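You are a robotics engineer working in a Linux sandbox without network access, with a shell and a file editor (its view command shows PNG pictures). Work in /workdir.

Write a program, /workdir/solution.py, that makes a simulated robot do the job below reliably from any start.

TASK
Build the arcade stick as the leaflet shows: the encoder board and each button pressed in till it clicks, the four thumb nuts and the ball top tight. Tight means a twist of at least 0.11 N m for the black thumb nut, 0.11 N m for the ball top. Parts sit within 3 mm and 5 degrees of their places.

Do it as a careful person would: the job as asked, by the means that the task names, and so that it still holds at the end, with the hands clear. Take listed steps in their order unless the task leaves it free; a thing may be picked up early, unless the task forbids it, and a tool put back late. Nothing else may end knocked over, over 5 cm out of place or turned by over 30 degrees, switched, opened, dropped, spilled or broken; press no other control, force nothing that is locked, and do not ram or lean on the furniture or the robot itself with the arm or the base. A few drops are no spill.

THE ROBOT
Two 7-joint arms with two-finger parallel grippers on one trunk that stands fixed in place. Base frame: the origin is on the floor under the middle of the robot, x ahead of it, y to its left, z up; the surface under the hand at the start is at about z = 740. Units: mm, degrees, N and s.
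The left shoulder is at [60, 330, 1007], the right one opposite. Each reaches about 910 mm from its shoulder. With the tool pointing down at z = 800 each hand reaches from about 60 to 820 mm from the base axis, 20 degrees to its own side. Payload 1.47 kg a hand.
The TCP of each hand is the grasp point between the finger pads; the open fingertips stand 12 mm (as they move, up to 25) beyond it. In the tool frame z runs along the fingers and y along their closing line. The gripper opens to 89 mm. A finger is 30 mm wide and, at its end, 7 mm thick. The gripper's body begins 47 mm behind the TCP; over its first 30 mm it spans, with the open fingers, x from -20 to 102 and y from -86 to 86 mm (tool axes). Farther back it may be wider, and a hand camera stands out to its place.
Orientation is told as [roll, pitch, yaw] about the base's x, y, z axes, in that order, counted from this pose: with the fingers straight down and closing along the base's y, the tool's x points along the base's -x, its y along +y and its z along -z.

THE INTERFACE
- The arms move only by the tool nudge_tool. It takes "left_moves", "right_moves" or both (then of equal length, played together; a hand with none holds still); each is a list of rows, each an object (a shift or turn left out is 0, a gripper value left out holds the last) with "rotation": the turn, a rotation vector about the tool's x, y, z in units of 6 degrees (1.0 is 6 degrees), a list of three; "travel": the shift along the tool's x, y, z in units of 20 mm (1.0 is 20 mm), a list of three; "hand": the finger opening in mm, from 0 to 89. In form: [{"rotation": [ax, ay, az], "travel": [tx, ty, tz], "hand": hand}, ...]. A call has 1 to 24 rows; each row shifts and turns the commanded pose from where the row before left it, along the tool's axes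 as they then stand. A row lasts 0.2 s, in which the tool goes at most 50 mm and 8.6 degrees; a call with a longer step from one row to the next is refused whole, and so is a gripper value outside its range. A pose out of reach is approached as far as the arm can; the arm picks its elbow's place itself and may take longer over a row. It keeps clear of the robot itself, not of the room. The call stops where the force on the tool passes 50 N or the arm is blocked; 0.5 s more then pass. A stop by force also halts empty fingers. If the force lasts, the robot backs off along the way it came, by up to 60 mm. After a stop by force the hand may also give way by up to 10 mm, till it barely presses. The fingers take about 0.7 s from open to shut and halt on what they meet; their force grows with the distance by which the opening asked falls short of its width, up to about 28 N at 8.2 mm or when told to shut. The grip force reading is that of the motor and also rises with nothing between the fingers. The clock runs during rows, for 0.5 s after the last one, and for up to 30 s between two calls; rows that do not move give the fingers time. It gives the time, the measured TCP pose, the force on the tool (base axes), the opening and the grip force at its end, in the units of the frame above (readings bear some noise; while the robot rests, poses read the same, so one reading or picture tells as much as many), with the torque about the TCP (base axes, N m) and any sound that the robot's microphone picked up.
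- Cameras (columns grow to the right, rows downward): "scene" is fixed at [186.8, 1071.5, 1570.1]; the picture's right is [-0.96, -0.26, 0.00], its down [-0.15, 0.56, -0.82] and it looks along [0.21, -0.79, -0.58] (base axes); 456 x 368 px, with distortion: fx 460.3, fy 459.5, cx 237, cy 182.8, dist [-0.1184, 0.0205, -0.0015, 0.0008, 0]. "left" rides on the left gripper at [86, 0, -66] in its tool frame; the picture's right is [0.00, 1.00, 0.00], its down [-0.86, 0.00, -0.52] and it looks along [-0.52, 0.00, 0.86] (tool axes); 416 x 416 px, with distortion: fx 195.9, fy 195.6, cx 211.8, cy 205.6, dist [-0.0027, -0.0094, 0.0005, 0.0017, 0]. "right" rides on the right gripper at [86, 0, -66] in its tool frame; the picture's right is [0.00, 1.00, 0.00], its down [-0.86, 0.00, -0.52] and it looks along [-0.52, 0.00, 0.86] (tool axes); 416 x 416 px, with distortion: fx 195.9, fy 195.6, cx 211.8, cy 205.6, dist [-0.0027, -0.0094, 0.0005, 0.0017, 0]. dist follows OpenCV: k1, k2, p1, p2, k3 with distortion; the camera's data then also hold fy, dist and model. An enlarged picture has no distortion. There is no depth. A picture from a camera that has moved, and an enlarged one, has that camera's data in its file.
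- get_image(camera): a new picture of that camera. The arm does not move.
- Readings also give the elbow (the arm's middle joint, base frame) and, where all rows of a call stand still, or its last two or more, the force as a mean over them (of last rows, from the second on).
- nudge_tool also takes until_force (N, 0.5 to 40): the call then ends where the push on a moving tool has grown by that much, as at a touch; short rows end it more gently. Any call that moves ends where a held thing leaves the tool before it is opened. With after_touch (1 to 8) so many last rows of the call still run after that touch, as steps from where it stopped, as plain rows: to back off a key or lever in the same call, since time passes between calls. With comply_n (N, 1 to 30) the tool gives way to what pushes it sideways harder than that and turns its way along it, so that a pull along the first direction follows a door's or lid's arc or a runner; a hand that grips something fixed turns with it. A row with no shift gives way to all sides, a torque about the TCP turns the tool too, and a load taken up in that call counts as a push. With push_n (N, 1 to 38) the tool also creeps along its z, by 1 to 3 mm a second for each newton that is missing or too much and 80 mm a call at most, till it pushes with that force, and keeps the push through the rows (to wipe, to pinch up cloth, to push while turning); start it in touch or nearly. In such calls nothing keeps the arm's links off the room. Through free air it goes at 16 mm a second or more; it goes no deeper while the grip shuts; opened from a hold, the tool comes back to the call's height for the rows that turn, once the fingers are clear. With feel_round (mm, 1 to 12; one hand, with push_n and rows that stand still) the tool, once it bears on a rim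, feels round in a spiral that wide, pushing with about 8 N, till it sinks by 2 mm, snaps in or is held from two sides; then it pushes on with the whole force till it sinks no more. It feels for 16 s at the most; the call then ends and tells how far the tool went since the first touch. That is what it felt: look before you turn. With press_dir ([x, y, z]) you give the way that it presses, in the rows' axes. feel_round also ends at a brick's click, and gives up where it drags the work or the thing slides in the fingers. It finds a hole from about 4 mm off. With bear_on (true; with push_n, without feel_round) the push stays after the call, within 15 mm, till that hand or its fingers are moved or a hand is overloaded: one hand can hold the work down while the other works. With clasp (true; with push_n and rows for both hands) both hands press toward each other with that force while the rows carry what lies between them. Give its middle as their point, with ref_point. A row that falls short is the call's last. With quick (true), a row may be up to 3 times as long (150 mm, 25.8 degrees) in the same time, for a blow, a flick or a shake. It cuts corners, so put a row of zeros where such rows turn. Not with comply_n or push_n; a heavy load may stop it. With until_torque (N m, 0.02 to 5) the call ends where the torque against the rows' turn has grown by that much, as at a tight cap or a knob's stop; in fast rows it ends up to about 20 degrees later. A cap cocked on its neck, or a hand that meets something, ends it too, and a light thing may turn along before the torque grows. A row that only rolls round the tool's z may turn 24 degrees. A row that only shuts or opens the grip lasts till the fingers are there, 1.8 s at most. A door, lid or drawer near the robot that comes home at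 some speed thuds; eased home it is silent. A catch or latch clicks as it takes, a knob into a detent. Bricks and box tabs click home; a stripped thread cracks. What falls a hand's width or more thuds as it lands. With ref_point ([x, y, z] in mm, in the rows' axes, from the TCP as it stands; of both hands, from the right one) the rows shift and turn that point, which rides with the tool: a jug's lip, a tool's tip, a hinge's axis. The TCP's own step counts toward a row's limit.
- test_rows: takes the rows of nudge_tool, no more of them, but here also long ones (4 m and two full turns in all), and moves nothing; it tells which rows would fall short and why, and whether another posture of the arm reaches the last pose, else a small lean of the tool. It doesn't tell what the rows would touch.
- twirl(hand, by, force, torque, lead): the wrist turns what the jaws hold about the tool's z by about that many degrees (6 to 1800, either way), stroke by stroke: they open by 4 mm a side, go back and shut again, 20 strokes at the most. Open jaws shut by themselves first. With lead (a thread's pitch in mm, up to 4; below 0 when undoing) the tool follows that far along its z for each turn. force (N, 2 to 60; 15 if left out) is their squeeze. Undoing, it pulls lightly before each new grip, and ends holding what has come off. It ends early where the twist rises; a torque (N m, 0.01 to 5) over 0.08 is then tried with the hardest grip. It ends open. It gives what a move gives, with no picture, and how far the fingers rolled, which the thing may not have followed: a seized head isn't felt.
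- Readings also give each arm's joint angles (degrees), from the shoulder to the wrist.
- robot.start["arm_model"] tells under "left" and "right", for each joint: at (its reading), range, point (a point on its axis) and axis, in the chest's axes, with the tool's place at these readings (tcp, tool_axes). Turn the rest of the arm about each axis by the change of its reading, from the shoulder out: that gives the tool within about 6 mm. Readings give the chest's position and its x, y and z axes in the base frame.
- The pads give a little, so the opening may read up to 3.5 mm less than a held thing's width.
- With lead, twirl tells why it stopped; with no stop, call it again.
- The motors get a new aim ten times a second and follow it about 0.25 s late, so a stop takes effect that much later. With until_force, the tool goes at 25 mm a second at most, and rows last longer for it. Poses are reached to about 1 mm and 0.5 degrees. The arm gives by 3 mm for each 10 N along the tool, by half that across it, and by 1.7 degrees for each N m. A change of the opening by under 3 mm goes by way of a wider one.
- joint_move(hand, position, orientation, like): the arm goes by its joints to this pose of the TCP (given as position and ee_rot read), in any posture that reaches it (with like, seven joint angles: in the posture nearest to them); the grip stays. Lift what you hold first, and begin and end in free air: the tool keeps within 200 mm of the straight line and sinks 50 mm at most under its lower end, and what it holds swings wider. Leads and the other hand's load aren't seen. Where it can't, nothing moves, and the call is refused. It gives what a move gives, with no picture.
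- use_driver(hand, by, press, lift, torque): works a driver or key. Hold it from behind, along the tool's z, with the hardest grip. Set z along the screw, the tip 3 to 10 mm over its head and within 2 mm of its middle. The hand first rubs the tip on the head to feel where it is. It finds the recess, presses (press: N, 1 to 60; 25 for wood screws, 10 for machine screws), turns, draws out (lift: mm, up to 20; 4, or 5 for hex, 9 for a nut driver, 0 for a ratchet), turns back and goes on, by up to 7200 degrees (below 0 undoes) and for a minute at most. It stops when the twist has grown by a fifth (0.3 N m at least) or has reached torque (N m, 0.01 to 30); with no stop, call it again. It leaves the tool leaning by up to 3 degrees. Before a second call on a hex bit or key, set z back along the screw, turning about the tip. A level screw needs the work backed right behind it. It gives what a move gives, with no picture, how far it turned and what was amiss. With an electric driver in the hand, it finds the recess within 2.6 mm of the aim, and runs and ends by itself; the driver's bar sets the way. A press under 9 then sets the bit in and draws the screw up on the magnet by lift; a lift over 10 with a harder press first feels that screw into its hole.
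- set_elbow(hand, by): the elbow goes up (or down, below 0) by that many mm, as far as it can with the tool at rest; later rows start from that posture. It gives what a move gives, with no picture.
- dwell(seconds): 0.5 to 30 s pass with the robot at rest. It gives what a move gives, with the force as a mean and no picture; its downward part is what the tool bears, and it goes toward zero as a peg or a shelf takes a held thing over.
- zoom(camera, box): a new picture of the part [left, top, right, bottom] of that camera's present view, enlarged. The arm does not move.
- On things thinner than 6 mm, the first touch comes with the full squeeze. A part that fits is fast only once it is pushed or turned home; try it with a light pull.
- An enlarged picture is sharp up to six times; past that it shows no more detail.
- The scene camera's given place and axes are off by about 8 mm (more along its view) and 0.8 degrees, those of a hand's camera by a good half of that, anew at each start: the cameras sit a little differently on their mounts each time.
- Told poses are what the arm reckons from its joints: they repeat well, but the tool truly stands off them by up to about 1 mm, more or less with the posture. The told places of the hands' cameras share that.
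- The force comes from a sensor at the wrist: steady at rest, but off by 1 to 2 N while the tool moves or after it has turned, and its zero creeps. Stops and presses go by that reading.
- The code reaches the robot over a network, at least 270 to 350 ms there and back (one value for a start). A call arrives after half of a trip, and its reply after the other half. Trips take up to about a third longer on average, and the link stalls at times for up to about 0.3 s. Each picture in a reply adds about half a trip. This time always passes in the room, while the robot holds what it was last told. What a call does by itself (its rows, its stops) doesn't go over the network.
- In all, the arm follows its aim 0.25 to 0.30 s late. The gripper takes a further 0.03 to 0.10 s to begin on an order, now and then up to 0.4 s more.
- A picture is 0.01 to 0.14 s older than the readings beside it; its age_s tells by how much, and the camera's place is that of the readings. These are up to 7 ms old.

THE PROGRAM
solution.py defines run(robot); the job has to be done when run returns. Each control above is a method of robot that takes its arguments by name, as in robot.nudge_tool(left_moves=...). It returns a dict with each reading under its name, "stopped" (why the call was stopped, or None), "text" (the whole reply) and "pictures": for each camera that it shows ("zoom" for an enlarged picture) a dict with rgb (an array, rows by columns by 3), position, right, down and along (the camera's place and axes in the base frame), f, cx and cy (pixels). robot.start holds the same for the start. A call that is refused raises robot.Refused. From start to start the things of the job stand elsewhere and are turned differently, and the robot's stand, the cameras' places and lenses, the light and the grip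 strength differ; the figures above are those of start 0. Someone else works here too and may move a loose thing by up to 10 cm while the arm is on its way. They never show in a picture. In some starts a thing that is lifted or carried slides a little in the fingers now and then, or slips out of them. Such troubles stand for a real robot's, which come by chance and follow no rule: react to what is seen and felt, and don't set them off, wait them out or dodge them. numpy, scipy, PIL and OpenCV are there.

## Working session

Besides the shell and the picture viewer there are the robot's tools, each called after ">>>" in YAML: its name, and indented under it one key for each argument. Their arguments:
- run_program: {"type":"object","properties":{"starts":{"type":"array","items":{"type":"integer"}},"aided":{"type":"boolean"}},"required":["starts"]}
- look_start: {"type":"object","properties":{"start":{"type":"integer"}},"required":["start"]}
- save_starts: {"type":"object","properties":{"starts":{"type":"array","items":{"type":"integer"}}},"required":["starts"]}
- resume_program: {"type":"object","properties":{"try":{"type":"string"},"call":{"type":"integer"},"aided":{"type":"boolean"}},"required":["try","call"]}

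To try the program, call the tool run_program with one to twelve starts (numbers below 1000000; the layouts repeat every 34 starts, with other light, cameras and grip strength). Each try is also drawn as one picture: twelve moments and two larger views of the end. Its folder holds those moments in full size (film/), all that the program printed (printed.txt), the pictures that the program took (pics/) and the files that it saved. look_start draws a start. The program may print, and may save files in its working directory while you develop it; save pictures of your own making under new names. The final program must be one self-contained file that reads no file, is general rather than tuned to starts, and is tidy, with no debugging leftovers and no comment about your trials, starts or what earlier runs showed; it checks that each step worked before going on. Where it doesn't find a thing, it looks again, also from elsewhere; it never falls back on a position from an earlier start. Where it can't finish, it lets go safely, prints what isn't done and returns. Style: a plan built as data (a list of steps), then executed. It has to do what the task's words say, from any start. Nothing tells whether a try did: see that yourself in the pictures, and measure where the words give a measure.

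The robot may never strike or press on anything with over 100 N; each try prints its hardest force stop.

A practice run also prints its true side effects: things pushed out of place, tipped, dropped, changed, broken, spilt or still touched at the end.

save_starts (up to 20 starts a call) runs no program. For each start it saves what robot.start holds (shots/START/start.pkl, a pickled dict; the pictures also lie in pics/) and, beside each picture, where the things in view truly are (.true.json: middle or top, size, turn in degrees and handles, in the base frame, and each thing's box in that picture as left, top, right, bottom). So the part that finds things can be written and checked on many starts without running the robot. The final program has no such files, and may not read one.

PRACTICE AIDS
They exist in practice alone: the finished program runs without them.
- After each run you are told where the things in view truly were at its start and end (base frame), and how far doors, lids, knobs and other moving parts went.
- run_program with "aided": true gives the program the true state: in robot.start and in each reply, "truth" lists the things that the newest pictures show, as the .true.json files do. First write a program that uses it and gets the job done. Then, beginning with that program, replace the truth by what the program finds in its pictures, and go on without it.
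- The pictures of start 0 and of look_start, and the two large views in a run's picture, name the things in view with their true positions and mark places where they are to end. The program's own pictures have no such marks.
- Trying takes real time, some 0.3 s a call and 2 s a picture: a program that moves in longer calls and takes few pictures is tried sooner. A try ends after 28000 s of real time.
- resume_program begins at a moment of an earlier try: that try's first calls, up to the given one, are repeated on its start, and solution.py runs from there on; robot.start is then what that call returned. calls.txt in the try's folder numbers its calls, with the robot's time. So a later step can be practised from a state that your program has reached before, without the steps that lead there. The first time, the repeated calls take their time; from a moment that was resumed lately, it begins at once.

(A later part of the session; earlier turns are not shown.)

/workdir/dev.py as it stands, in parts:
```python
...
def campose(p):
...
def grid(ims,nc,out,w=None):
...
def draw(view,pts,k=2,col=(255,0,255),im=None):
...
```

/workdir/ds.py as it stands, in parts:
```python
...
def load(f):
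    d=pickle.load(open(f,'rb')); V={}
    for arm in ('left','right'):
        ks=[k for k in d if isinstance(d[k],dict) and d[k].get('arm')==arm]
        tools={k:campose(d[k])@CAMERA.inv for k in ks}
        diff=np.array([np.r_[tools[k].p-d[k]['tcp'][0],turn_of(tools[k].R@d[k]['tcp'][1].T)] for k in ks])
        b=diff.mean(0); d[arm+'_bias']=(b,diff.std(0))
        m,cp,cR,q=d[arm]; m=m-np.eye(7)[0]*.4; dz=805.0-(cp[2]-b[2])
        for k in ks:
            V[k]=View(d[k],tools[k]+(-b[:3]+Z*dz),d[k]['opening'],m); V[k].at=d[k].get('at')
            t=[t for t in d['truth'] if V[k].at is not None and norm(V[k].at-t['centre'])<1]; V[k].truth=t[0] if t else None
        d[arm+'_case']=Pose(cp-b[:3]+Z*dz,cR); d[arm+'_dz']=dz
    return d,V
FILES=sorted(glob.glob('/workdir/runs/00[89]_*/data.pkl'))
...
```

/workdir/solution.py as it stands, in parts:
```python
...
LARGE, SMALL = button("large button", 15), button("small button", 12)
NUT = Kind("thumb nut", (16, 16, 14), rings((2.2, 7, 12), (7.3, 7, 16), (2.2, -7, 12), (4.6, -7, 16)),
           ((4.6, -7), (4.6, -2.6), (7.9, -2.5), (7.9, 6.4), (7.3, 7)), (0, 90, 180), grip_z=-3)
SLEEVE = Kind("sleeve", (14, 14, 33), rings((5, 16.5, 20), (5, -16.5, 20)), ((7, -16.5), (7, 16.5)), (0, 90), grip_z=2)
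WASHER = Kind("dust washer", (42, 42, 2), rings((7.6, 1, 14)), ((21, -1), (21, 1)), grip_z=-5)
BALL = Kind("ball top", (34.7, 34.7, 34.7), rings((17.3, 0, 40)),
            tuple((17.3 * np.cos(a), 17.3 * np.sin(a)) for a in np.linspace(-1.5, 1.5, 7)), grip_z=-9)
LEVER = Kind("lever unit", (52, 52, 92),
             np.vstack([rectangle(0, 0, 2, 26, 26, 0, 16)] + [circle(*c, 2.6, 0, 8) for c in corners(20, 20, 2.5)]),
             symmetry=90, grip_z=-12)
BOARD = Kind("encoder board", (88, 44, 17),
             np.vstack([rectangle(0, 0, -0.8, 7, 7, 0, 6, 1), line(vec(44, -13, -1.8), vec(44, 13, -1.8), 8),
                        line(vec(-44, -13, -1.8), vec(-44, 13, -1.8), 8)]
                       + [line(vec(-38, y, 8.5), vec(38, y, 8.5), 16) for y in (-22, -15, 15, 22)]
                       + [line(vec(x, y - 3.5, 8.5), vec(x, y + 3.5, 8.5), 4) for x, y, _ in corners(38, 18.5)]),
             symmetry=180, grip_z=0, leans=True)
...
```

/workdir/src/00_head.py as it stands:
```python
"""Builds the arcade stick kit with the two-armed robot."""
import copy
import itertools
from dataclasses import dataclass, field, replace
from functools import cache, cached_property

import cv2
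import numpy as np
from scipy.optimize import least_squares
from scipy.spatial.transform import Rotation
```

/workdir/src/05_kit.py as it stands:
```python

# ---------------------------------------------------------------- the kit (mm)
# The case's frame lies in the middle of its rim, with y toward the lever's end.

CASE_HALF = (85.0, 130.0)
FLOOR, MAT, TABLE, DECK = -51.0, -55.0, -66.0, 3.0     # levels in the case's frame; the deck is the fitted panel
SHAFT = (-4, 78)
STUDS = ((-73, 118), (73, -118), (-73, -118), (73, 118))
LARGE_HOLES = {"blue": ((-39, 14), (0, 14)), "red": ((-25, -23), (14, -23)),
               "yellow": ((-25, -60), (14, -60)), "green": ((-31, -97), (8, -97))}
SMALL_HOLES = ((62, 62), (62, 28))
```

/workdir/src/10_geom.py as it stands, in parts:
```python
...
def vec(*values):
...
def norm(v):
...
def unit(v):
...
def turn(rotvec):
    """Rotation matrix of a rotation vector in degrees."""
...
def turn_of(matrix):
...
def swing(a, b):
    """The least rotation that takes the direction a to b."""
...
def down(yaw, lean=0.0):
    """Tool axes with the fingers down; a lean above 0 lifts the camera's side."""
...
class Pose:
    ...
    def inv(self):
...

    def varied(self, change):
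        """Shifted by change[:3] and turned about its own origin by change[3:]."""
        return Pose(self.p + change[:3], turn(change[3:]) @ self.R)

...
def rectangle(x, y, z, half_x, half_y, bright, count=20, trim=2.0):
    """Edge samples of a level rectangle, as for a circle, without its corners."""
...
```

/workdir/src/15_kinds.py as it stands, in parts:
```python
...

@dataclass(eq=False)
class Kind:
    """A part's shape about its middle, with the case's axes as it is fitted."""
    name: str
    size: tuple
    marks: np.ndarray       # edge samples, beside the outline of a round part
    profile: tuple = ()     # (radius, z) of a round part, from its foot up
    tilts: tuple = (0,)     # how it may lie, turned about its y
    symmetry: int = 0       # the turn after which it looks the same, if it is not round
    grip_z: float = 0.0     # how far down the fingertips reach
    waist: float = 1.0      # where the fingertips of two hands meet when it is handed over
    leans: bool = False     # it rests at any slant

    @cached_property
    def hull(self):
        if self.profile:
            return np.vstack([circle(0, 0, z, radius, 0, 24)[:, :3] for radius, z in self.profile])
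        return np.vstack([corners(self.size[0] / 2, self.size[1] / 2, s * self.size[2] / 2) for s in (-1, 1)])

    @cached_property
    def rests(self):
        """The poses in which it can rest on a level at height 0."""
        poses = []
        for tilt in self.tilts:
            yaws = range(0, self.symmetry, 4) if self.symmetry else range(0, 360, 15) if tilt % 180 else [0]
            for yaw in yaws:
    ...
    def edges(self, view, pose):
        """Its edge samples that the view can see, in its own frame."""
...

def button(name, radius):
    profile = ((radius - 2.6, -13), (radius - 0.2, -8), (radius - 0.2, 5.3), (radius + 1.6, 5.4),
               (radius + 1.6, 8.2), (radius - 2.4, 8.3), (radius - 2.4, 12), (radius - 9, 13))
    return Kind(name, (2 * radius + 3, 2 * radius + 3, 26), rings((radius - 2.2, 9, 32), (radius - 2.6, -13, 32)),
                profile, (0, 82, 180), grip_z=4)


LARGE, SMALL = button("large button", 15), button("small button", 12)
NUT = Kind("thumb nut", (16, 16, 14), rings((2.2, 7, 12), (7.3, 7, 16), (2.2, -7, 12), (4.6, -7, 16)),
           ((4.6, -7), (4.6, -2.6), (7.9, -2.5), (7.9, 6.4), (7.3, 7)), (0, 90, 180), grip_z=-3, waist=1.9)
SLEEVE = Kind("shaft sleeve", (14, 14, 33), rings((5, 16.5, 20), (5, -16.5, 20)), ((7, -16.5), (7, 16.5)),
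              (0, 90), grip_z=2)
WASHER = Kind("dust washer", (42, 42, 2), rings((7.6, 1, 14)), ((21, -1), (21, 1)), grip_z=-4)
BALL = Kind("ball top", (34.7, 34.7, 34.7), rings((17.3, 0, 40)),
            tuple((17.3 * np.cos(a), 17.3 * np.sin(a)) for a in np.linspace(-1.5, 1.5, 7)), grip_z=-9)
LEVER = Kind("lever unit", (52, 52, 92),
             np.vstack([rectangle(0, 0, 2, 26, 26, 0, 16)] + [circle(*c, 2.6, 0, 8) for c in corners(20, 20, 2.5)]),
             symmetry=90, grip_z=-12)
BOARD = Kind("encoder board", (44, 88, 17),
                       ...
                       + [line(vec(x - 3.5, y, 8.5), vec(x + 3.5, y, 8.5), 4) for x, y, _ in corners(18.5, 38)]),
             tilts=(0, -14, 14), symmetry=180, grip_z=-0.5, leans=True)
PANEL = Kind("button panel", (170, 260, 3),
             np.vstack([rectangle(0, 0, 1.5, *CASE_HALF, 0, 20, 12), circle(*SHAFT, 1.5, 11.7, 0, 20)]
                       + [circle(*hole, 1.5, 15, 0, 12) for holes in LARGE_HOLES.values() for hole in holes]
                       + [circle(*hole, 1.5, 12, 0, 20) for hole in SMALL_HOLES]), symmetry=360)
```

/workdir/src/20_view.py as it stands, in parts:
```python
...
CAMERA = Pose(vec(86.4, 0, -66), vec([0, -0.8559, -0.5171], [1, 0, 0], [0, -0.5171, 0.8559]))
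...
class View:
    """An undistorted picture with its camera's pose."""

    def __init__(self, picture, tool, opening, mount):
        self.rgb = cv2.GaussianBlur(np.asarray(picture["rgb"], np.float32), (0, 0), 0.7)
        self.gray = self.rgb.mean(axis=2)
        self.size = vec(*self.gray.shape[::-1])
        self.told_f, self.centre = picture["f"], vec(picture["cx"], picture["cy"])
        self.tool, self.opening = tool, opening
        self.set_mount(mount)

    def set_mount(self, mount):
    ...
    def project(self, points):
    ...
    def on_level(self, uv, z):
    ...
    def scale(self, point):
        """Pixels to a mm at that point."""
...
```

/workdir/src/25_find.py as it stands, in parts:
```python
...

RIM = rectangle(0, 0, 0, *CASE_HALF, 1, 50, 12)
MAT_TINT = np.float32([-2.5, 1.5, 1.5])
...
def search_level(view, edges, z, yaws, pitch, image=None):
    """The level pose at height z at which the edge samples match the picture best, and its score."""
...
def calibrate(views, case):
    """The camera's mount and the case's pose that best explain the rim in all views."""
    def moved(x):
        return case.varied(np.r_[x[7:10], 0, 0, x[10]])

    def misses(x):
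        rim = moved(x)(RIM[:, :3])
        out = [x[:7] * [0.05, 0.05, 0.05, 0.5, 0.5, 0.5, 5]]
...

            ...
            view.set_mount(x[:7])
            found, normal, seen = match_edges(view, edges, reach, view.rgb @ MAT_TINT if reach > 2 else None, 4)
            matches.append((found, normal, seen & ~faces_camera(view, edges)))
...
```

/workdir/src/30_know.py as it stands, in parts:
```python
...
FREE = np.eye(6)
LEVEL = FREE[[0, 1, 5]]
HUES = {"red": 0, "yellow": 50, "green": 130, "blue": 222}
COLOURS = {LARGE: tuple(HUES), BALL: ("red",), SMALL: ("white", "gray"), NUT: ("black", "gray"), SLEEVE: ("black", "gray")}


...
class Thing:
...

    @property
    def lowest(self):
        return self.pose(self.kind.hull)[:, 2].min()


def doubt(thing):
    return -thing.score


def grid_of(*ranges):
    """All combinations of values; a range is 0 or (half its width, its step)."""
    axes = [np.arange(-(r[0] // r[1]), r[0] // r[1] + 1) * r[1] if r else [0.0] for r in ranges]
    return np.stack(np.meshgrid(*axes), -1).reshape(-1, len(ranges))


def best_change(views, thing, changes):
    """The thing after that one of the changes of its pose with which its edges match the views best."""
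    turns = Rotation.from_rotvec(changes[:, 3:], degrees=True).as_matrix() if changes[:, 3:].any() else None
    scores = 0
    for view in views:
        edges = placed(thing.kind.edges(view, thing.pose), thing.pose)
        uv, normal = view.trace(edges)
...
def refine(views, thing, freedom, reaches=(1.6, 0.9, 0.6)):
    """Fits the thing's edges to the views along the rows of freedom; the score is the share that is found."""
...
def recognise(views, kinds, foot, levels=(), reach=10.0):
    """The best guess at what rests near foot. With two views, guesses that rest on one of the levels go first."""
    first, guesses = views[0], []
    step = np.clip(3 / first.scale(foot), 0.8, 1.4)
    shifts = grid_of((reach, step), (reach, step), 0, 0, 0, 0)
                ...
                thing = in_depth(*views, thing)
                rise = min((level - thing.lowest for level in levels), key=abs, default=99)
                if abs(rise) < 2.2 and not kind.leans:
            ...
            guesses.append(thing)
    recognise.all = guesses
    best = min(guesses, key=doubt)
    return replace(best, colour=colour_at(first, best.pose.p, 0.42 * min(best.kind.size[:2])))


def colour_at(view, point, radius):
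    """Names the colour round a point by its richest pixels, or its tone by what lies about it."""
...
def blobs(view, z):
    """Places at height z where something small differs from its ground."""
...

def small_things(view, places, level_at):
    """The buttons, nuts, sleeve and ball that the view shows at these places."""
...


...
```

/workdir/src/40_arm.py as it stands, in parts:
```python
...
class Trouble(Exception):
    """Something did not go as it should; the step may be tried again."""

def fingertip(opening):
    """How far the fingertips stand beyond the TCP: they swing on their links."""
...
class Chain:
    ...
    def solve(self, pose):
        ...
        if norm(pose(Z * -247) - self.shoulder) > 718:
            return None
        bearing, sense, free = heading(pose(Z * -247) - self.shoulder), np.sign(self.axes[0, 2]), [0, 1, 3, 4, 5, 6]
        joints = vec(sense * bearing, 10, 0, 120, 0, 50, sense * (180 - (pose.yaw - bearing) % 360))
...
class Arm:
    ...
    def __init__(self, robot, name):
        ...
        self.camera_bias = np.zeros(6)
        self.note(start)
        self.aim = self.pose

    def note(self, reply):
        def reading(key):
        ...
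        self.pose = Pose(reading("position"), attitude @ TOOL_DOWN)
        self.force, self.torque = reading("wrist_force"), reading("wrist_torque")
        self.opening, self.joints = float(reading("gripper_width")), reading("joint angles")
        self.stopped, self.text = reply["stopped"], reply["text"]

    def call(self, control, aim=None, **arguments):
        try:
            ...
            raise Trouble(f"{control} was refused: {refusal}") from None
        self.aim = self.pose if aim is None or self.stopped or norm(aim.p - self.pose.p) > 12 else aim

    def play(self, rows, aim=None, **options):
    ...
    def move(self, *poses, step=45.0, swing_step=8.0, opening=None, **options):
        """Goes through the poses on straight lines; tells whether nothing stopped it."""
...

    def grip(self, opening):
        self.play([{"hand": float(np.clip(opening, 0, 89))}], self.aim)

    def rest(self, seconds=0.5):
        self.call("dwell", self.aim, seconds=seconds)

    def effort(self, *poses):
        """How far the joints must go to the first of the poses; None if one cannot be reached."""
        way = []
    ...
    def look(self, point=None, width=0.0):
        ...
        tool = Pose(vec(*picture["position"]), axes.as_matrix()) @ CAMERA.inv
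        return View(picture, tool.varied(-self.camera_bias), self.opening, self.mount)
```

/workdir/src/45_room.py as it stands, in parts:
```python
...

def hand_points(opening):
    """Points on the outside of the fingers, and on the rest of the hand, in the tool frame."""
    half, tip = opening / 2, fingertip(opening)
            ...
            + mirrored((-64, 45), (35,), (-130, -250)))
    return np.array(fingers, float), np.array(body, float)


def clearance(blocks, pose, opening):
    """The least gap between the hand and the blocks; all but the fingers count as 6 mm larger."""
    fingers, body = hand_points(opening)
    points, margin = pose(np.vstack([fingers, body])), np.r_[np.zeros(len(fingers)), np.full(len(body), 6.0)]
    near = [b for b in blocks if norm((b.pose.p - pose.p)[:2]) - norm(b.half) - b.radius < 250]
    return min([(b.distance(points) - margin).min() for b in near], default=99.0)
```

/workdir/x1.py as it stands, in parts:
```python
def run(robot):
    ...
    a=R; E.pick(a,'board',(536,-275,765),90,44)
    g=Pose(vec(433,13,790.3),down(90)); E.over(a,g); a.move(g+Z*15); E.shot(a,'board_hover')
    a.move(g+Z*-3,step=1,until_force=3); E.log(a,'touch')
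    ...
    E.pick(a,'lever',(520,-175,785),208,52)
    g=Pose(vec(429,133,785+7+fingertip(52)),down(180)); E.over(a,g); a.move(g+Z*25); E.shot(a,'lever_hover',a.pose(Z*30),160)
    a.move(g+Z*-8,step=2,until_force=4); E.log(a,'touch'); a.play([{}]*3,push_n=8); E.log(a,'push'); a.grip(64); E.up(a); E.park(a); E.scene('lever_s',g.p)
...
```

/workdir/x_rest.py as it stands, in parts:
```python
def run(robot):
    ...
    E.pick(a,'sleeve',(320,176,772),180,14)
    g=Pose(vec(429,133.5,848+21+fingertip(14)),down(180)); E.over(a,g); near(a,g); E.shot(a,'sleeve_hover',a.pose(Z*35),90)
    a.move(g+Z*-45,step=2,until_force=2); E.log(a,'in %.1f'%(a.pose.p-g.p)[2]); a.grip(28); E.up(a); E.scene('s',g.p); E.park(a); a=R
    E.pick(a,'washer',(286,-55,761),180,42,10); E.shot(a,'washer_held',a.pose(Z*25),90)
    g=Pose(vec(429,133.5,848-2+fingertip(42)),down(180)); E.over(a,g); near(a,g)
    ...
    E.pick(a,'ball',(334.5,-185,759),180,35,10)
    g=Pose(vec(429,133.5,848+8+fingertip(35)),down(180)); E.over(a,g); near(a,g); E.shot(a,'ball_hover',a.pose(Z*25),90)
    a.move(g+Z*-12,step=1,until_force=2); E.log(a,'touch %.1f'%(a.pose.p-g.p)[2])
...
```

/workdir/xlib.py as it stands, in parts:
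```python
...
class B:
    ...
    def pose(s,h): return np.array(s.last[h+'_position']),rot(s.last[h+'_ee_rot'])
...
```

View /workdir/my/v.png

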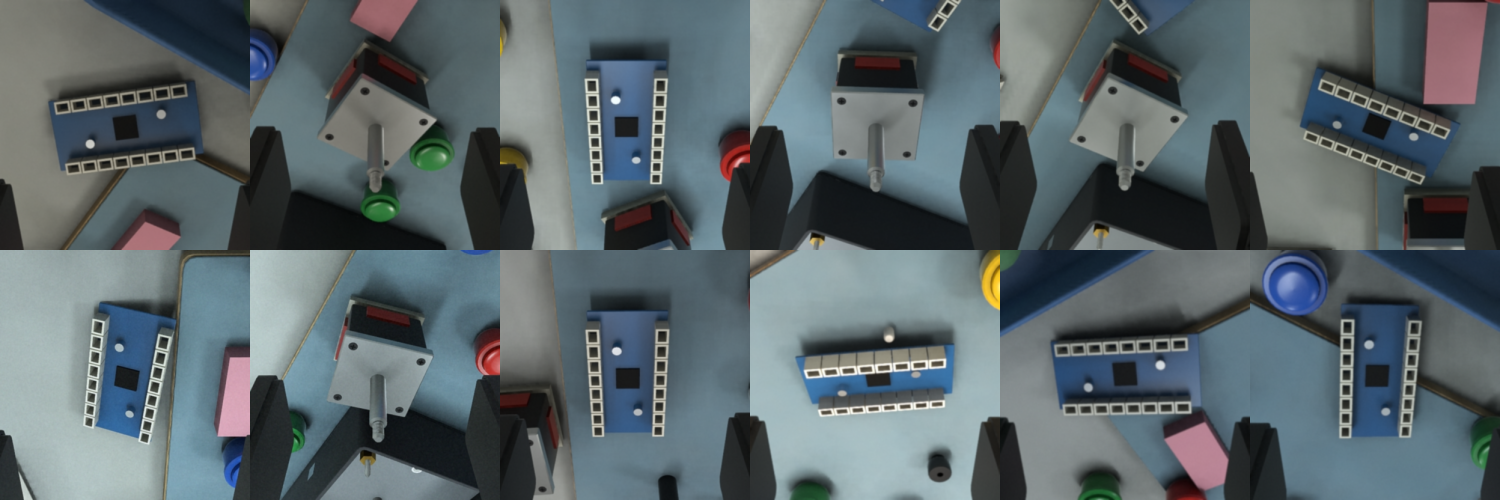

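```bash
cd /workdir && export OMP_NUM_THREADS=1 OPENBLAS_NUM_THREADS=1 && cat > /tmp/t8.py <<'E'
from ds import *
d7,V=load([f for f in FILES if 'start7' in f][0])
def view(p):
    a=p['arm']; b=d7[a+'_bias'][0]
    return View(p,campose(p)@CAMERA.inv+(-b[:3]+Z*d7[a+'_dz']),p['opening'],d7[a][0]-np.eye(7)[0]*.4)
ims=[]
d=pickle.load(open('runs/015_start7/data.pkl','rb')); d.update(pickle.load(open('runs/010_start7/data.pkl','rb')))
for k,K,gz in (('nut0_hover',NUT,-3),('nut1_hover',NUT,-3),('b0_hover',LARGE,4),('b1_hover',LARGE,4),('b2_hover',SMALL,4),('sleeve_hover',SLEEVE,4.5),('washer_held',WASHER,-3.5),('ball_hover',BALL,-9.3),('board_hover',BOARD,0),('lever_hover',LEVER,-12)):
    v=view(d[k]); tool=Pose(*d[k]['tcp']); exp=tool@Pose(Z*(gz+fingertip(d[k]['opening'])),down(90)).inv
    ray=unit(exp.p-v.pose.p); y=tool.R[:,1]; across=np.cross(y,ray); ways=vec([*across,0,0,0],[*y,0,0,0],[*ray,0,0,0],[0,0,0,*y])
    out=[]
    for e in (exp,exp.varied(vec(3,0,-3,8)@ways)):
        t=best_change([v],Thing(K,e),grid_of((9,.3),(.6,.3),0,0)@ways)
        t=best_change([v],t,grid_of((3,.3),0,(8,2),(15,3))@ways)
        t=refine([v],t,ways); out.append(f"{np.r_[t.pose.p-exp.p,turn_of(t.pose.R@exp.R.T)]@ways.T} {t.score:.2f}")
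    print(k,*out); ims.append(draw(v,t.pose(K.edges(v,t.pose)[:,:3])))
d=pickle.load(open('runs/014_start7/data.pkl','rb'))
for n,p in (('held',Pose(vec(408,345,774.5),turn(Z*90))),('lift',Pose(vec(408,345,774.5+95),turn(Z*90))),('over',Pose(vec(433,55,807.5+62))),('near',Pose(vec(433,55,807.5+17))),('in',Pose(vec(433,55,807.5)))):
    vs=[view(d[n+a]) for a in('left','right')]; t=refine(vs,Thing(PANEL,p),FREE,(5,3,1.6,.9)); print(n,t.pose.p-p.p,turn_of(t.pose.R@p.R.T),t.score)
    if n=='near': ims+=[draw(v,t.pose(PANEL.marks[:,:3])) for v in vs]
grid(ims,6,'my/v.png',260)
E
python3 /tmp/t8.py
```

```text
nut0_hover [-0.56  0.13  0.88 -0.23] 0.76 [-0.56  0.13  0.9  -0.23] 0.76
nut1_hover [-0.61  0.4   0.22  0.07] 0.76 [-0.61  0.4   0.22  0.07] 0.76
b0_hover [ 0.08  0.27  2.54 -1.41] 0.82 [ 0.08  0.28  2.55 -1.4 ] 0.81
b1_hover [ 0.12  0.48  2.44 -1.03] 0.78 [ 0.12  0.49  2.44 -1.15] 0.79
b2_hover [0.14 0.24 3.34 0.38] 0.73 [ 1.46 -0.56 -6.86  6.84] 0.64
sleeve_hover [-0.38  0.15  3.78  1.6 ] 0.72 [-0.38  0.15  3.8   1.62] 0.72
washer_held [-0.14  0.14  0.39 -0.27] 0.77 [-0.14  0.14  0.38 -0.28] 0.77
ball_hover [ 0.58  0.22  0.98 -6.56] 0.89 [0.59 0.22 0.99 1.41] 0.90
board_hover [-0.52  0.08  1.03 -0.66] 0.79 [-0.53  0.08  1.01 -0.66] 0.79
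lever_hover [-0.72 -0.26  1.32 -0.97] 0.73 [-0.72 -0.26  1.27 -0.96] 0.73
held [ 0.24  0.56 -0.15] [0.16 0.14 0.04] 0.5139627721312301
lift [ 0.11 -0.33 -1.41] [-0.15  0.26  0.08] 0.5470592374889479
over [-1.9   1.27 -2.18] [0.06 0.31 0.2 ] 0.5265528466713807
near [-1.94  0.97 -1.1 ] [-0.03  0.27  0.12] 0.5127055728663292
in [-0.51  0.62 -0.12] [ 0.07 -0.07  0.02] 0.425887257853268
```

View /workdir/my/v.png

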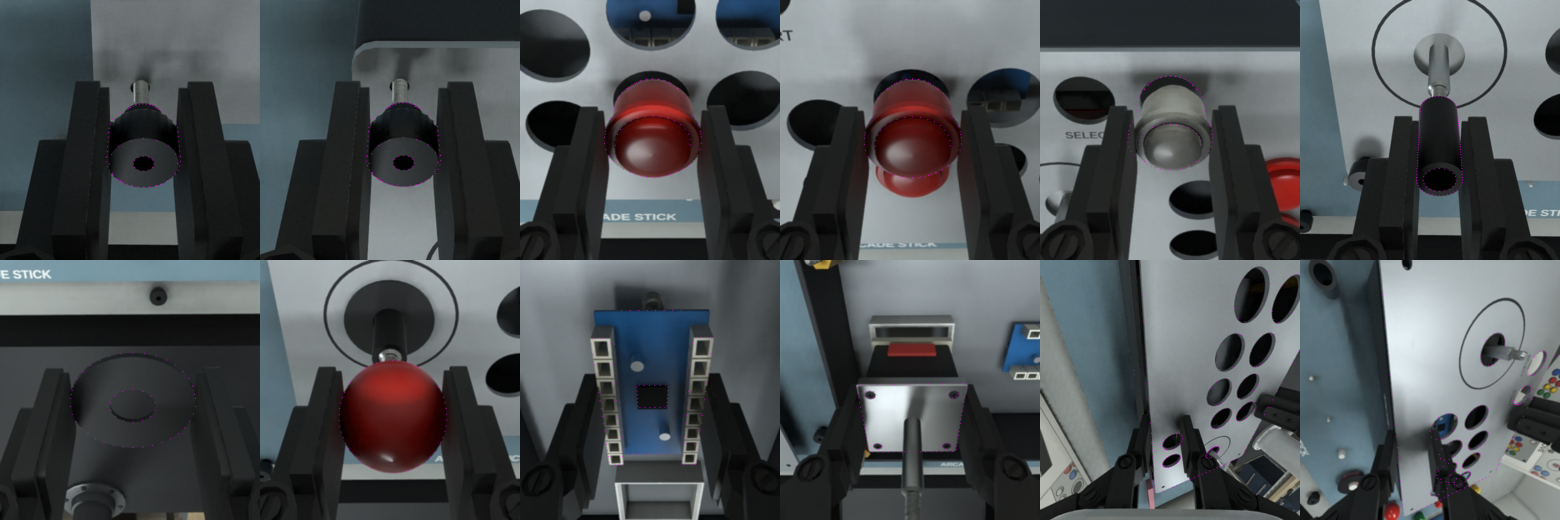

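```bash
cd /workdir; grep -E "down|lift|carry|near|studs|out" runs/014_start7/log.txt | cut -c1-150 | head -30; ls runs/015_start7/film | head -20
```

```text
4 79.5 down [403.7 429.1 796.4] F [ 0.4 -0.2  0.2] T [ 0.    0.06 -0.01] w 27.5 stopped in row 8 (left hand): UF
8 89.9 down [403.8 261.1 795.7] F [ 0.2 -0.1  0.2] T [0.   0.03 0.02] w 27.2 
16 98.7 lift err [-0.8  2.  -0.5] [0.2 0.  0.2] [402.7 423.1 804.3] F [-0.3  5.1 -1.4] T [ 0.   -0.02  0.  ] w 28.5 
16 98.7 lift err [ 0.2 -2.4 -1.2] [-0.3  0.1  0.2] [403.7 266.5 803.6] F [ 0.2 -4.8 -1. ] T [-0.06  0.04  0.  ] w 28.5 
17 101.6 lift err [-0.6  2.1 -0.8] [0.1 0.1 0.3] [402.9 423.2 889. ] F [-0.4  5.2 -1.6] T [ 0.04 -0.02  0.01] w 28.5 
17 101.6 lift err [ 0.2 -2.5 -1.1] [-0.3  0.1  0.2] [403.7 266.4 888.7] F [ 0.4 -5.1 -1.1] T [-0.08  0.02  0.01] w 28.5 
   truth lift_s button panel [408.0, 345.0, 868.0] 0.0 0
21 106.4 carry err [-1.7  1.9 -0.3] [0.3 0.3 0.1] [450.  319.  889.5] F [ 2.1  4.7 -1.2] T [ 0.09 -0.07  0.  ] w 28.5 
21 106.4 carry err [-0.8 -2.7 -1.2] [-0.   0.1  0.1] [372.3 182.7 888.6] F [-2.3 -4.5 -1.1] T [-0.12  0.04 -0.01] w 28.5 
22 109.7 carry err [-2.2  1.7 -0.4] [0.2 0.1 0.2] [488.7 196.4 889.4] F [ 4.6  2.8 -1.3] T [ 0.14 -0.1  -0.04] w 28.8 
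22 109.7 carry err [-1.1 -3.  -1.5] [-0.6  0.2  0.2] [353.3 116.9 888.3] F [-4.  -3.8 -1.2] T [-0.01  0.19  0.01] w 28.5 
23 113.0 carry err [-2.2  0.9 -1.2] [ 0.2 -0.4  0.2] [510.   61.7 888.6] F [ 5.8 -0.5 -1.1] T [ 0.09 -0.14  0.01] w 28.8 
23 113.0 carry err [-1.1 -4.3 -0.8] [-0.   0.1  0.3] [352.6  60.6 889. ] F [-5.3 -0.8 -1. ] T [0.08 0.22 0.01] w 28.5 
27 117.3 near err [-1.6  0.8 -0.3] [ 0.  -0.4  0.1] [509.9  61.1 844.5] F [ 5.1 -0.5 -1.2] T [ 0.02 -0.1   0.01] w 28.5 
27 117.3 near err [-0.9 -4.4 -0.1] [0.1 0.1 0.2] [352.5  60.4 844.7] F [-4.4 -0.3 -1.3] T [0.08 0.19 0.03] w 28.5 
   truth near_s button panel [431.0, 56.0, 823.0] -90.0 0
31 121.5 studs err [-1.4  1.4  0.9] [ 0.  -0.4  0.1] [510.5  60.9 836.7] F [ 5.5 -1.3 -0.7] T [ 0.03 -0.15  0.  ] w 28.8 
31 121.5 studs err [-1.2 -3.1  0.7] [0.1 0.  0.1] [353.8  60.7 836.5] F [-1.9 -0.8 -0.3] T [0.13 0.17 0.01] w 28.2 
32 124.6 down err [-1.5  3.8  4.2] [-0.2 -0.4  0.2] [512.9  61.  832. ] F [7.2 0.3 5.5] T [ 0.13 -0.26  0.05] w 35.5 
32 124.6 down err [-1.7 -4.6  5.5] [-0.   0.2  0.1] [352.3  61.2 833.3] F [-6.9 -3.8  8.7] T [-0.03  0.3  -0.01] w 28.8 
33 126.5 out err [-0.7 -0.   0.1] [-0.1  0.3 -0.3] [519.1  60.2 827.9] F [ 5.   2.8 12.4] T [-0.2  -0.77  0.2 ] w 27.5 
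33 126.5 out err [ 0.4 -0.9  0.7] [ 0.1 -0.2 -0.1] [346.   59.1 828.5] F [ 0.7 -0.3  0.4] T [0.03 0.12 0.02] w 27.5 
00_70s.png
01_92s.png
02_106s.png
03_128s.png
04_151s.png
05_245s.png
06_362s.png
07_452s.png
08_575s.png
09_672s.png
10_751s.png
11_890s.png
```

```bash
cd /workdir && python3 - <<'E'
def sub(f,a,b):
    s=open(f).read(); assert a in s,(f,a); open(f,'w').write(s.replace(a,b))
f='src/15_kinds.py'
sub(f,'''    grip_z: float = 0.0     # how far down the fingertips reach
''','''    grip_z: tuple = ()      # the best and the highest place for the fingertips
''')
sub(f,'''    leans: bool = False     # it rests at any slant
''','''    leans: bool = False     # it rests at any slant
    colours: tuple = ()     # what its colour may be taken for

    def width(self, end):
        """Its width between fingers that hold its top (end 1) or its foot (end -1)."""
        return max((2 * radius for radius, z in self.profile if (z - self.waist) * end > 0), default=self.size[0])
''')
sub(f,'def button(name, radius):','def button(name, radius, colours):')
sub(f,'grip_z=4)','grip_z=(4, 6), colours=colours)')
sub(f,'''LARGE, SMALL = button("large button", 15), button("small button", 12)''','''LARGE = button("large button", 15, tuple(LARGE_HOLES))
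SMALL = button("small button", 12, ("white", "gray"))''')
sub(f,'''(0, 90, 180), grip_z=-3, waist=1.9)''','''(0, 90, 180),
           grip_z=(-3, 1), waist=1.9, colours=("black", "gray"))''')
sub(f,'grip_z=2)','grip_z=(4, 9), colours=("black", "gray"))')
sub(f,'grip_z=-4)','grip_z=(-3.5, -0.6), waist=0)')
sub(f,'''7)), grip_z=-9)''','''7)),
            grip_z=(-9, -4), waist=-1, colours=("red",))''')
sub(f,'grip_z=-12)','grip_z=(-12, -6))')
sub(f,'grip_z=-0.5, leans=True','grip_z=(-0.5, 4), leans=True')

f='src/25_find.py'
sub(f,'RIM = rectangle(0, 0, 0, *CASE_HALF, 1, 50, 12)','RIM = rectangle(0, 0, -1, *CASE_HALF, 1, 50, 12)')
sub(f,'if reach > 2 else None, 4)','if reach > 2 else view.gray, 4)')

f='src/30_know.py'
s=open(f).read()
s=s.replace('''COLOURS = {LARGE: tuple(HUES), BALL: ("red",), SMALL: ("white", "gray"), NUT: ("black", "gray"), SLEEVE: ("black", "gray")}
''','''SMALL_PARTS = (LARGE, BALL, SMALL, NUT, SLEEVE)
''').replace('''    recognise.all = guesses
''','').replace('''    @property
    def lowest(self):
        return self.pose(self.kind.hull)[:, 2].min()
''','''    @property
    def hull(self):
        return self.pose(self.kind.hull)

    @property
    def foot(self):
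        return vec(*self.pose.p[:2], self.hull[:, 2].min())

    @property
    def blocks(self):
        top = Pose(vec(*self.pose.p[:2], self.hull[:, 2].max()), turn(Z * self.pose.yaw))
        if self.kind.profile:
            return [Block(top, radius=norm((self.hull - top.p)[:, :2]).max())]
        half = vec(*self.kind.size[:2]) / 2
        if self.kind is LEVER:
            return [Block(top + Z * -43, half), Block(top, radius=5)]
        return [Block(top, half)]

    def overlaps(self, other):
        return any(a.blocks[0].aside(b.pose.p) < min(b.kind.size[0] / 3, 5) for a, b in ((self, other), (other, self)))
''').replace('level - thing.lowest','level - thing.foot[2]')
s=s.replace("step = np.clip(3 / first.scale(foot), 0.8, 1.4)","step = np.clip(3 / first.scale(foot), 0.8, max(1.4, reach / 12))")
s=s[:s.index('def small_things')]+'''def lookalikes(colour):
    return [kind for kind in SMALL_PARTS if colour in kind.colours]


def things_at(view, foot):
    """Guesses at what a blob of the view is, by its colour and its edges."""
    colour = colour_at(view, foot + Z * 8, 7)
    thing = recognise([view], lookalikes(colour), foot, reach=5 if colour == "black" else 9)
    if thing.colour in thing.kind.colours:
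        yield thing
    if colour == "blue" and thing.score < 0.55:
        yield recognise([view], [BOARD], foot, reach=30)


def single_thing(view, kind, level):
    """The best match in the view for a part that there is only one of, with its foot at that height."""
    middle = Pose(vec(*view.pose.p[:2], level + kind.size[2] / 2))
    edges, pitch = kind.edges(view, middle), 4.0 if kind is PANEL else 2.0
    pose, _ = search_level(view, edges, middle.p[2] + np.median(edges[:, 2]), range(0, kind.symmetry or 1, 5), pitch)
    return refine([view], Thing(kind, Pose(vec(*pose.p[:2], middle.p[2]), pose.R)), LEVEL, (2 * pitch, 2, 1))


def in_fingers(view, thing):
    """A held thing as its hand's camera sees it; its distance from the camera is taken on trust."""
    ray, closing = unit(thing.pose.p - view.pose.p), view.tool.R[:, 1]
    ways = vec([*np.cross(closing, ray), 0, 0, 0], [*closing, 0, 0, 0], [*ray, 0, 0, 0], [0, 0, 0, *closing])
    ways[3] *= thing.kind is not BALL
    unmoved = refine([view], thing, ways)
    moved = best_change([view], thing, grid_of((12, 0.3), 0, (6, 3), 0) @ ways)
    moved = refine([view], best_change([view], moved, grid_of((3, 0.3), 0, (4, 2), (24, 3)) @ ways), ways)
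    seen = moved if moved.score > unmoved.score + 0.05 else unmoved
    return replace(seen, pose=seen.pose + ray * ((thing.pose.p - seen.pose.p) @ ray))
'''
open(f,'w').write(s)

open('src/12_block.py','w').write('''

@dataclass(eq=False)
class Block:
    """An obstacle that stands on the table: a rounded box up to the height of its pose."""
    pose: Pose
    half: tuple = (0.0, 0.0)
    radius: float = 0.0

    def aside(self, points):
        beyond = np.abs((points - self.pose.p) @ self.pose.R[:, :2]) - self.half
        return norm(np.maximum(beyond, 0)) + np.minimum(beyond.max(-1), 0) - self.radius

    def distance(self, points):
        aside, above = self.aside(points), points[..., 2] - self.pose.p[2]
        return np.where((aside > 0) & (above > 0), np.hypot(aside, above), np.maximum(aside, above))
''')

f='src/40_arm.py'
sub(f,'''def fingertip(opening):''','''class Missing(Trouble):
    """A part is not where it should be; the step must begin anew."""


def fingertip(opening):''')
sub(f,'''        self.note(start)
        self.aim = self.pose
''','''        self.held, self.clicked, self.parked = None, False, False
        self.note(start)
        self.aim = self.pose
''')
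sub(f,'''        self.force, self.torque = reading("wrist_force"), reading("wrist_torque")
''','''        self.force = reading("wrist_force")
''')
sub(f,'''        self.stopped, self.text = reply["stopped"], reply["text"]
''','''        self.stopped, self.text = reply["stopped"], reply["text"]
        self.clicked |= bool(re.search("heard:.*(snap|click)", self.text))
''')
sub(f,'''        self.aim = self.pose if aim is None or self.stopped or norm(aim.p - self.pose.p) > 12 else aim
''','''        self.keep_aim(aim or self.pose)

    def keep_aim(self, aim):
        """Follows the commanded pose, from which the next rows count."""
        self.parked = False
        self.aim = Pose(self.pose.p if self.stopped or norm(aim.p - self.pose.p) > 12 else aim.p,
                        self.pose.R if aim.turn_to(self.pose) > 1.5 else aim.R)
''')
sub(f,'''    def grip(self, opening):''','''    def go(self, *poses, **options):
        """A move that nothing should stop."""
        if len(poses) == 1 and norm(poses[0].p - self.aim.p) < 0.2 and poses[0].turn_to(self.aim) < 0.2:
            return
        if not self.move(*poses, **options):
            raise Trouble(f"the {self.name} arm was stopped: {self.stopped}")

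    def home_in(self, *poses, **options):
        """Goes to each pose in turn, making good what it was off before."""
        for pose in poses:
            self.aim = Pose(self.pose.p, self.aim.R)
            self.go(pose, **options)

    def feel(self, pose, step=1.0, force=2.0):
        """Goes toward the pose till it is held up twice at one place; tells how far it fell short."""
        way, short = unit(pose.p - self.aim.p), np.inf
        for _ in range(8):
            arrived = self.move(pose, step=step, until_force=force)
            before, short = short, (pose.p - self.pose.p) @ way
            if arrived or short < 0.7 or before - short < 0.7:
                break
        return short

    def grip(self, opening):''')
sub(f,'''    def rest(self, seconds=0.5):
        self.call("dwell", self.aim, seconds=seconds)
''','''    def take(self, thing, width):
        """Shuts the fingers on the thing."""
        self.grip(0)
        if abs(self.opening - width) > 3:
            raise Missing(f"the fingers did not close on the {thing.kind.name}")
        hold = self.pose.inv @ thing.pose
        self.held = replace(thing, pose=hold + -Y * hold.p[1])

    def release(self, by=6.0):
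        self.held = None
        self.grip(self.opening + by)

    def way(self, start, end, step):
        """Poses along the straight line, rolling the way round that the wrist allows; None if there are none."""
        tilt = turn_of(swing(start.axis, end.axis))
        least = turn_of((turn(tilt) @ start.R).T @ end.R)[2]
        for roll in (least, least - np.copysign(360, least)):
            count = int(max(norm(end.p - start.p) / step, np.hypot(norm(tilt), roll) / 7.9)) + 1
            way = [Pose(start.p + (end.p - start.p) * share, turn(tilt * share) @ start.R @ turn(Z * roll * share))
                   for share in np.arange(1, count + 1) / count]
            if self.effort(way[0], *way[2:-1:3], way[-1]) < 100:
                return way
        return None
''')
sub(f,'''to the first of the poses; None if one cannot be reached."""''','''to the first of the poses; infinite if they cannot go through them all."""''')
sub(f,'''> 100):
                return None''','''> 100):
                return np.inf''')
sub(f,'self.opening, self.mount)','self.mount)')
sub('src/20_view.py','tool, opening, mount','tool, mount')
sub('src/20_view.py','self.tool, self.opening = tool, opening','self.tool = tool')
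sub('src/10_geom.py','''    def varied(self''','''    def turn_to(self, other):
        return norm(turn_of(other.R @ self.R.T))

    def varied(self''')
sub('src/00_head.py','import itertools\n','import itertools\nimport re\n')

s=open('src/45_room.py').read()
s=s[:s.index('@dataclass')]+s[s.index('def hand_points'):s.index('def clearance')].replace('def hand_points','@cache\ndef hand_points').replace('''    """Points on the outside of the fingers, and on the rest of the hand, in the tool frame."""''','''    """Points on the outside of the hand in the tool frame, and the margin that each one needs."""''').replace('return np.array(fingers, float), np.array(body, float)','return np.array(fingers + body, float), np.repeat([0.0, 6.0], [len(fingers), len(body)])')
s+='''def clearance(blocks, pose, opening):
    """The least gap between the hand and the blocks, up to 30 mm."""
    points, margins = hand_points(round(opening))
    points = pose(points)
    lowest = points[:, 2].min()
    return min([30.0] + [(block.distance(points) - margins).min() for block in blocks
                         if block.pose.p[2] > lowest - 36 and block.aside(pose.p) < 200])


class Room:
    """The table as far as it is known: the work mat's fixtures round the case, and the parts."""

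    def __init__(self, case, arms):
        self.case = self.mat = case
        self.columns = [Block(Pose(arm.chain.shoulder + Z * 70), radius=70) for arm in arms]
        self.loose, self.fitted = [], {}

    def box(self, xs, ys, top):
        return Block(self.mat @ Pose(vec(np.mean(xs), np.mean(ys), top)), (np.ptp(xs) / 2, np.ptp(ys) / 2))

    @property
    def closed(self):
        return any(thing.kind is PANEL for thing in self.fitted.values())

    @property
    def grounds(self):
        """What a part can lie on: the case, the mat and the table."""
        return [Block(self.case + Z * (DECK if self.closed else FLOOR), CASE_HALF),
                self.box(*MAT_EXTENT, MAT), self.box(*TABLE_EXTENT, TABLE)]

    def foot_of(self, view, point):
        """Where a small thing would stand that is seen in the direction of the point."""
        for ground in self.grounds:
            place = view.on_level(view.project(point), ground.pose.p[2] + 8)
            if ground.aside(place) < 0:
                return place - Z * 8
        return None

    def obstacles(self, target=None):
        """All that stands on the mat or round it, but the target; what stands round it begins beyond the target."""
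        own = self.mat.inv(target.hull) if target else np.zeros((1, 3))
        low, high = own.min(0), own.max(0)
        leaflet = max(MAT_EXTENT[0][1], high[0] + 12)
        blocks = [self.box((leaflet + 20 * k, 700), LEAFLET_SPAN, MAT + 25 * k + 15) for k in range(10)]
        blocks += [self.box(TABLE_EXTENT[0], (-900, min(TRAY_EDGE, low[1] - 12)), TABLE + 40),
                   self.box(TABLE_EXTENT[0], (max(BASKET_EDGE, high[1] + 12), 900), TABLE + 60),
                   Block(self.case + Z * DECK, CASE_HALF), *self.columns]
        blocks += [Block(self.case @ Pose(vec(*stud, 12)), radius=3) for stud in STUDS]
        blocks += [self.box(*stand) for stand in STANDS]
        things = self.loose + list(self.fitted.values())
        return blocks + [block for thing in things if thing is not target for block in thing.blocks]

    def blocks(self, target=None):
        return self.grounds + self.obstacles(target)

    def above(self, pose, held=None):
        """The tool's pose, raised till the hand and its load are higher than all parts."""
        points = hand_points(20)[0] if held is None else np.vstack([hand_points(20)[0], held.hull])
        ceiling = max([self.case.p[2] + 42] + [thing.hull[:, 2].max() for thing in self.fitted.values()]) + 10
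        return pose + Z * max(0, ceiling - pose(points)[:, 2].min())

    def note(self, thing):
        """Enters a guess at a loose part, unless a better one is in its place."""
        def rank(other):
            return other.score + (other.kind not in SMALL_PARTS and other.score > 0.5)
        rivals = [other for other in self.loose if other.overlaps(thing)]
        fitted = [other for other in self.fitted.values() if other.kind.profile or other.kind is thing.kind]
        if all(rank(thing) > rank(other) for other in rivals) and not any(map(thing.overlaps, fitted)):
            self.loose = [other for other in self.loose if other not in rivals] + [thing]

    def forget(self, thing):
        self.loose = [other for other in self.loose if other is not thing and not other.overlaps(thing)]

    def scan(self, view):
        """Enters all that looks like a part in a view from above."""
        feet = [self.foot_of(view, place) for place in blobs(view, self.mat.p[2] + MAT + 8)]
        things = [single_thing(view, kind, self.mat.p[2] + level) for kind, levels in SINGLE_LEVELS.items()
                  if all(thing.kind is not kind for thing in self.fitted.values()) for level in levels]
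        covers = [Block(self.case, CASE_HALF)] * (not self.closed) + [
            thing.blocks[0] for thing in things + self.loose if thing.kind is PANEL and thing.score > 0.5]
        for foot in feet:
            if foot is not None and all(cover.aside(foot) > 0 for cover in covers):
                things += things_at(view, foot)
        for thing in sorted(things, key=doubt):
            if thing.score > 0.33 and self.grounds[-1].aside(thing.pose.p) < 0:
                self.note(thing)
'''
open('src/45_room.py','w').write(s)
open('src/05_kit.py','a').write('''
# The kit's work mat and what stands on it and round it, in the frame of the case as it is set out.
MAT_EXTENT = ((-194, 144), (-408, 408))
TABLE_EXTENT = ((-242, 320), (-520, 440))
LEAFLET_SPAN, TRAY_EDGE, BASKET_EDGE = (-200, 300), -468, 435
STANDS = ([((-149, -145), (y - 2, y + 2), MAT + 8) for y in (149, 101, 53, 5)]
          + [((-151, -143), (-52, -44), MAT + 12), ((-112, -106), (-348, -342), MAT + 12),
             ((89, 118), (-359, -302), MAT + 12)])
''')
open('src/15_kinds.py','a').write('''SINGLE_LEVELS = {PANEL: (MAT + 22, MAT + 4), LEVER: (MAT, TABLE), WASHER: (MAT + 12.5, MAT - 4, DECK)}
''')
E
sed -i "s/,d\[k\]\['opening'\],m)/,m)/; s/d\[arm+'_case'\]=Pose(cp-b\[:3\]+Z\*dz,cR)/d[arm+'_case']=Pose(cp-b[:3]+Z*(dz+1),cR)/" ds.py
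cat > /tmp/t2.py <<'E'
from ds import *
import time
ims=[]
for f in FILES[:int(sys.argv[1])]:
    d,V=load(f); c=d['left_case']; t0=time.time(); room=Room(c,[])
    v=V['over']; v.set_mount(np.zeros(7)); p,sc=search_level(v,RIM,805,range(-90,90,3),3.0,v.rgb@MAT_TINT); print('case',p.p-c.p,p.yaw,sc,round(time.time()-t0,1))
    for k,v in V.items():
        if 'sur' in k: room.scan(v)
    keep=sorted(room.loose,key=doubt)
    print(f[-11:-9],round(time.time()-t0),'miss',[(t['name'],t['centre']) for t in d['truth'] if not any(norm(o.pose.p-t['centre'])<14 and o.kind.name.split()[-1] in t['name'] for o in keep)])
    print('   ',' '.join(K.name[:5]+str([int(t.score*100) for t in keep if t.kind is K][:10 if K is LARGE else 7 if K is NUT else 4]).replace(' ','') for K in (LARGE,BALL,SMALL,NUT,SLEEVE,LEVER,BOARD,WASHER,PANEL)))
E
export OMP_NUM_THREADS=1 OPENBLAS_NUM_THREADS=1; python3 /tmp/t2.py 8
```

```text
case [ 1.56  0.25 -1.  ] 0.0 0.8761824 0.4
28 25 miss [('button panel', [408.0, 395.0, 774.0]), ('shaft sleeve', [220.0, 70.0, 747.0]), ('black thumb nut', [387.0, 286.0, 758.0])]
    large[82,75,67,64,64,61,56,45,35] ball [] small[77,69,47,38] thumb[73,70,64,61,59,55,52] shaft[70,50,49,46] lever[76,50] encod[59] dust [78] butto[]
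case [ 1.41 -2.84 -1.  ] 0.0 0.91298205 0.3
t7 31 miss [('button panel', [408.0, 345.0, 774.0]), ('encoder board', [536.0, -275.0, 765.0])]
    large[91,89,85,76,76,64,63,60,50,42] ball [] small[77,68,51,51] thumb[83,73,71,60,54,54,51] shaft[87,56,54,49] lever[78,53,36] encod[] dust [82,33] butto[]
case [ 2.07  3.43 -1.  ] 0.0 0.8998658 0.4
10 30 miss [('button panel', [458.0, 345.0, 774.0])]
    large[90,88,75,72,67,64,58,56,42,37] ball [] small[79,76,51,44] thumb[80,78,78,71,64,54,52] shaft[68,62,59,58] lever[77,62] encod[59] dust [79] butto[]
case [ 4.69  0.81 -1.  ] 0.0 0.91247207 0.4
15 28 miss [('button panel', [408.0, 395.0, 774.0]), ('encoder board', [606.0, -230.0, 748.0])]
    large[90,89,75,72,71,68,67,60,49,48] ball [] small[73,63,41,38] thumb[81,69,68,60,57,51,50] shaft[62,53,52,50] lever[82,52] encod[] dust [81,51] butto[]
case [-1.45  1.87 -1.  ] 0.0 0.9156303 0.4
18 33 miss [('button panel', [408.0, 395.0, 774.0])]
    large[89,83,82,76,72,65,63,58,34] ball [72] small[76,52,52,50] thumb[78,76,71,56,52,51,51] shaft[73,58,52,50] lever[79,51] encod[59] dust [76,35] butto[]
case [-4.93 -2.08 -1.  ] 0.0 0.87618655 0.4
21 31 miss [('encoder board', [342.0, -220.0, 759.0])]
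    large[86,68,67,66,65,61,59,56,53,34] ball [] small[83,50,49,48] thumb[66,65,63,62,60,59,58] shaft[73,54,52,52] lever[74,48] encod[] dust [83,35] butto[74]
case [-6.58  6.33 -1.  ] 0.0 0.9084508 0.2
24 22 miss []
    large[91,78,66,66,62,58,55,54,47,37] ball [] small[68,51,48,43] thumb[79,67,65,61,60,52,51] shaft[76,54,53,50] lever[59,49] encod[55] dust [82] butto[79]
case [ 3.92 -8.35 -1.  ] 0.0 0.84608835 0.2
26 19 miss [('button panel', [408.0, 395.0, 774.0])]
    large[87,80,78,73,65,64,63,56,53,34] ball [] small[81,74,51,49] thumb[77,76,74,73,55,50,49] shaft[85,62,49,44] lever[74,58,34] encod[49] dust [77] butto[]
```

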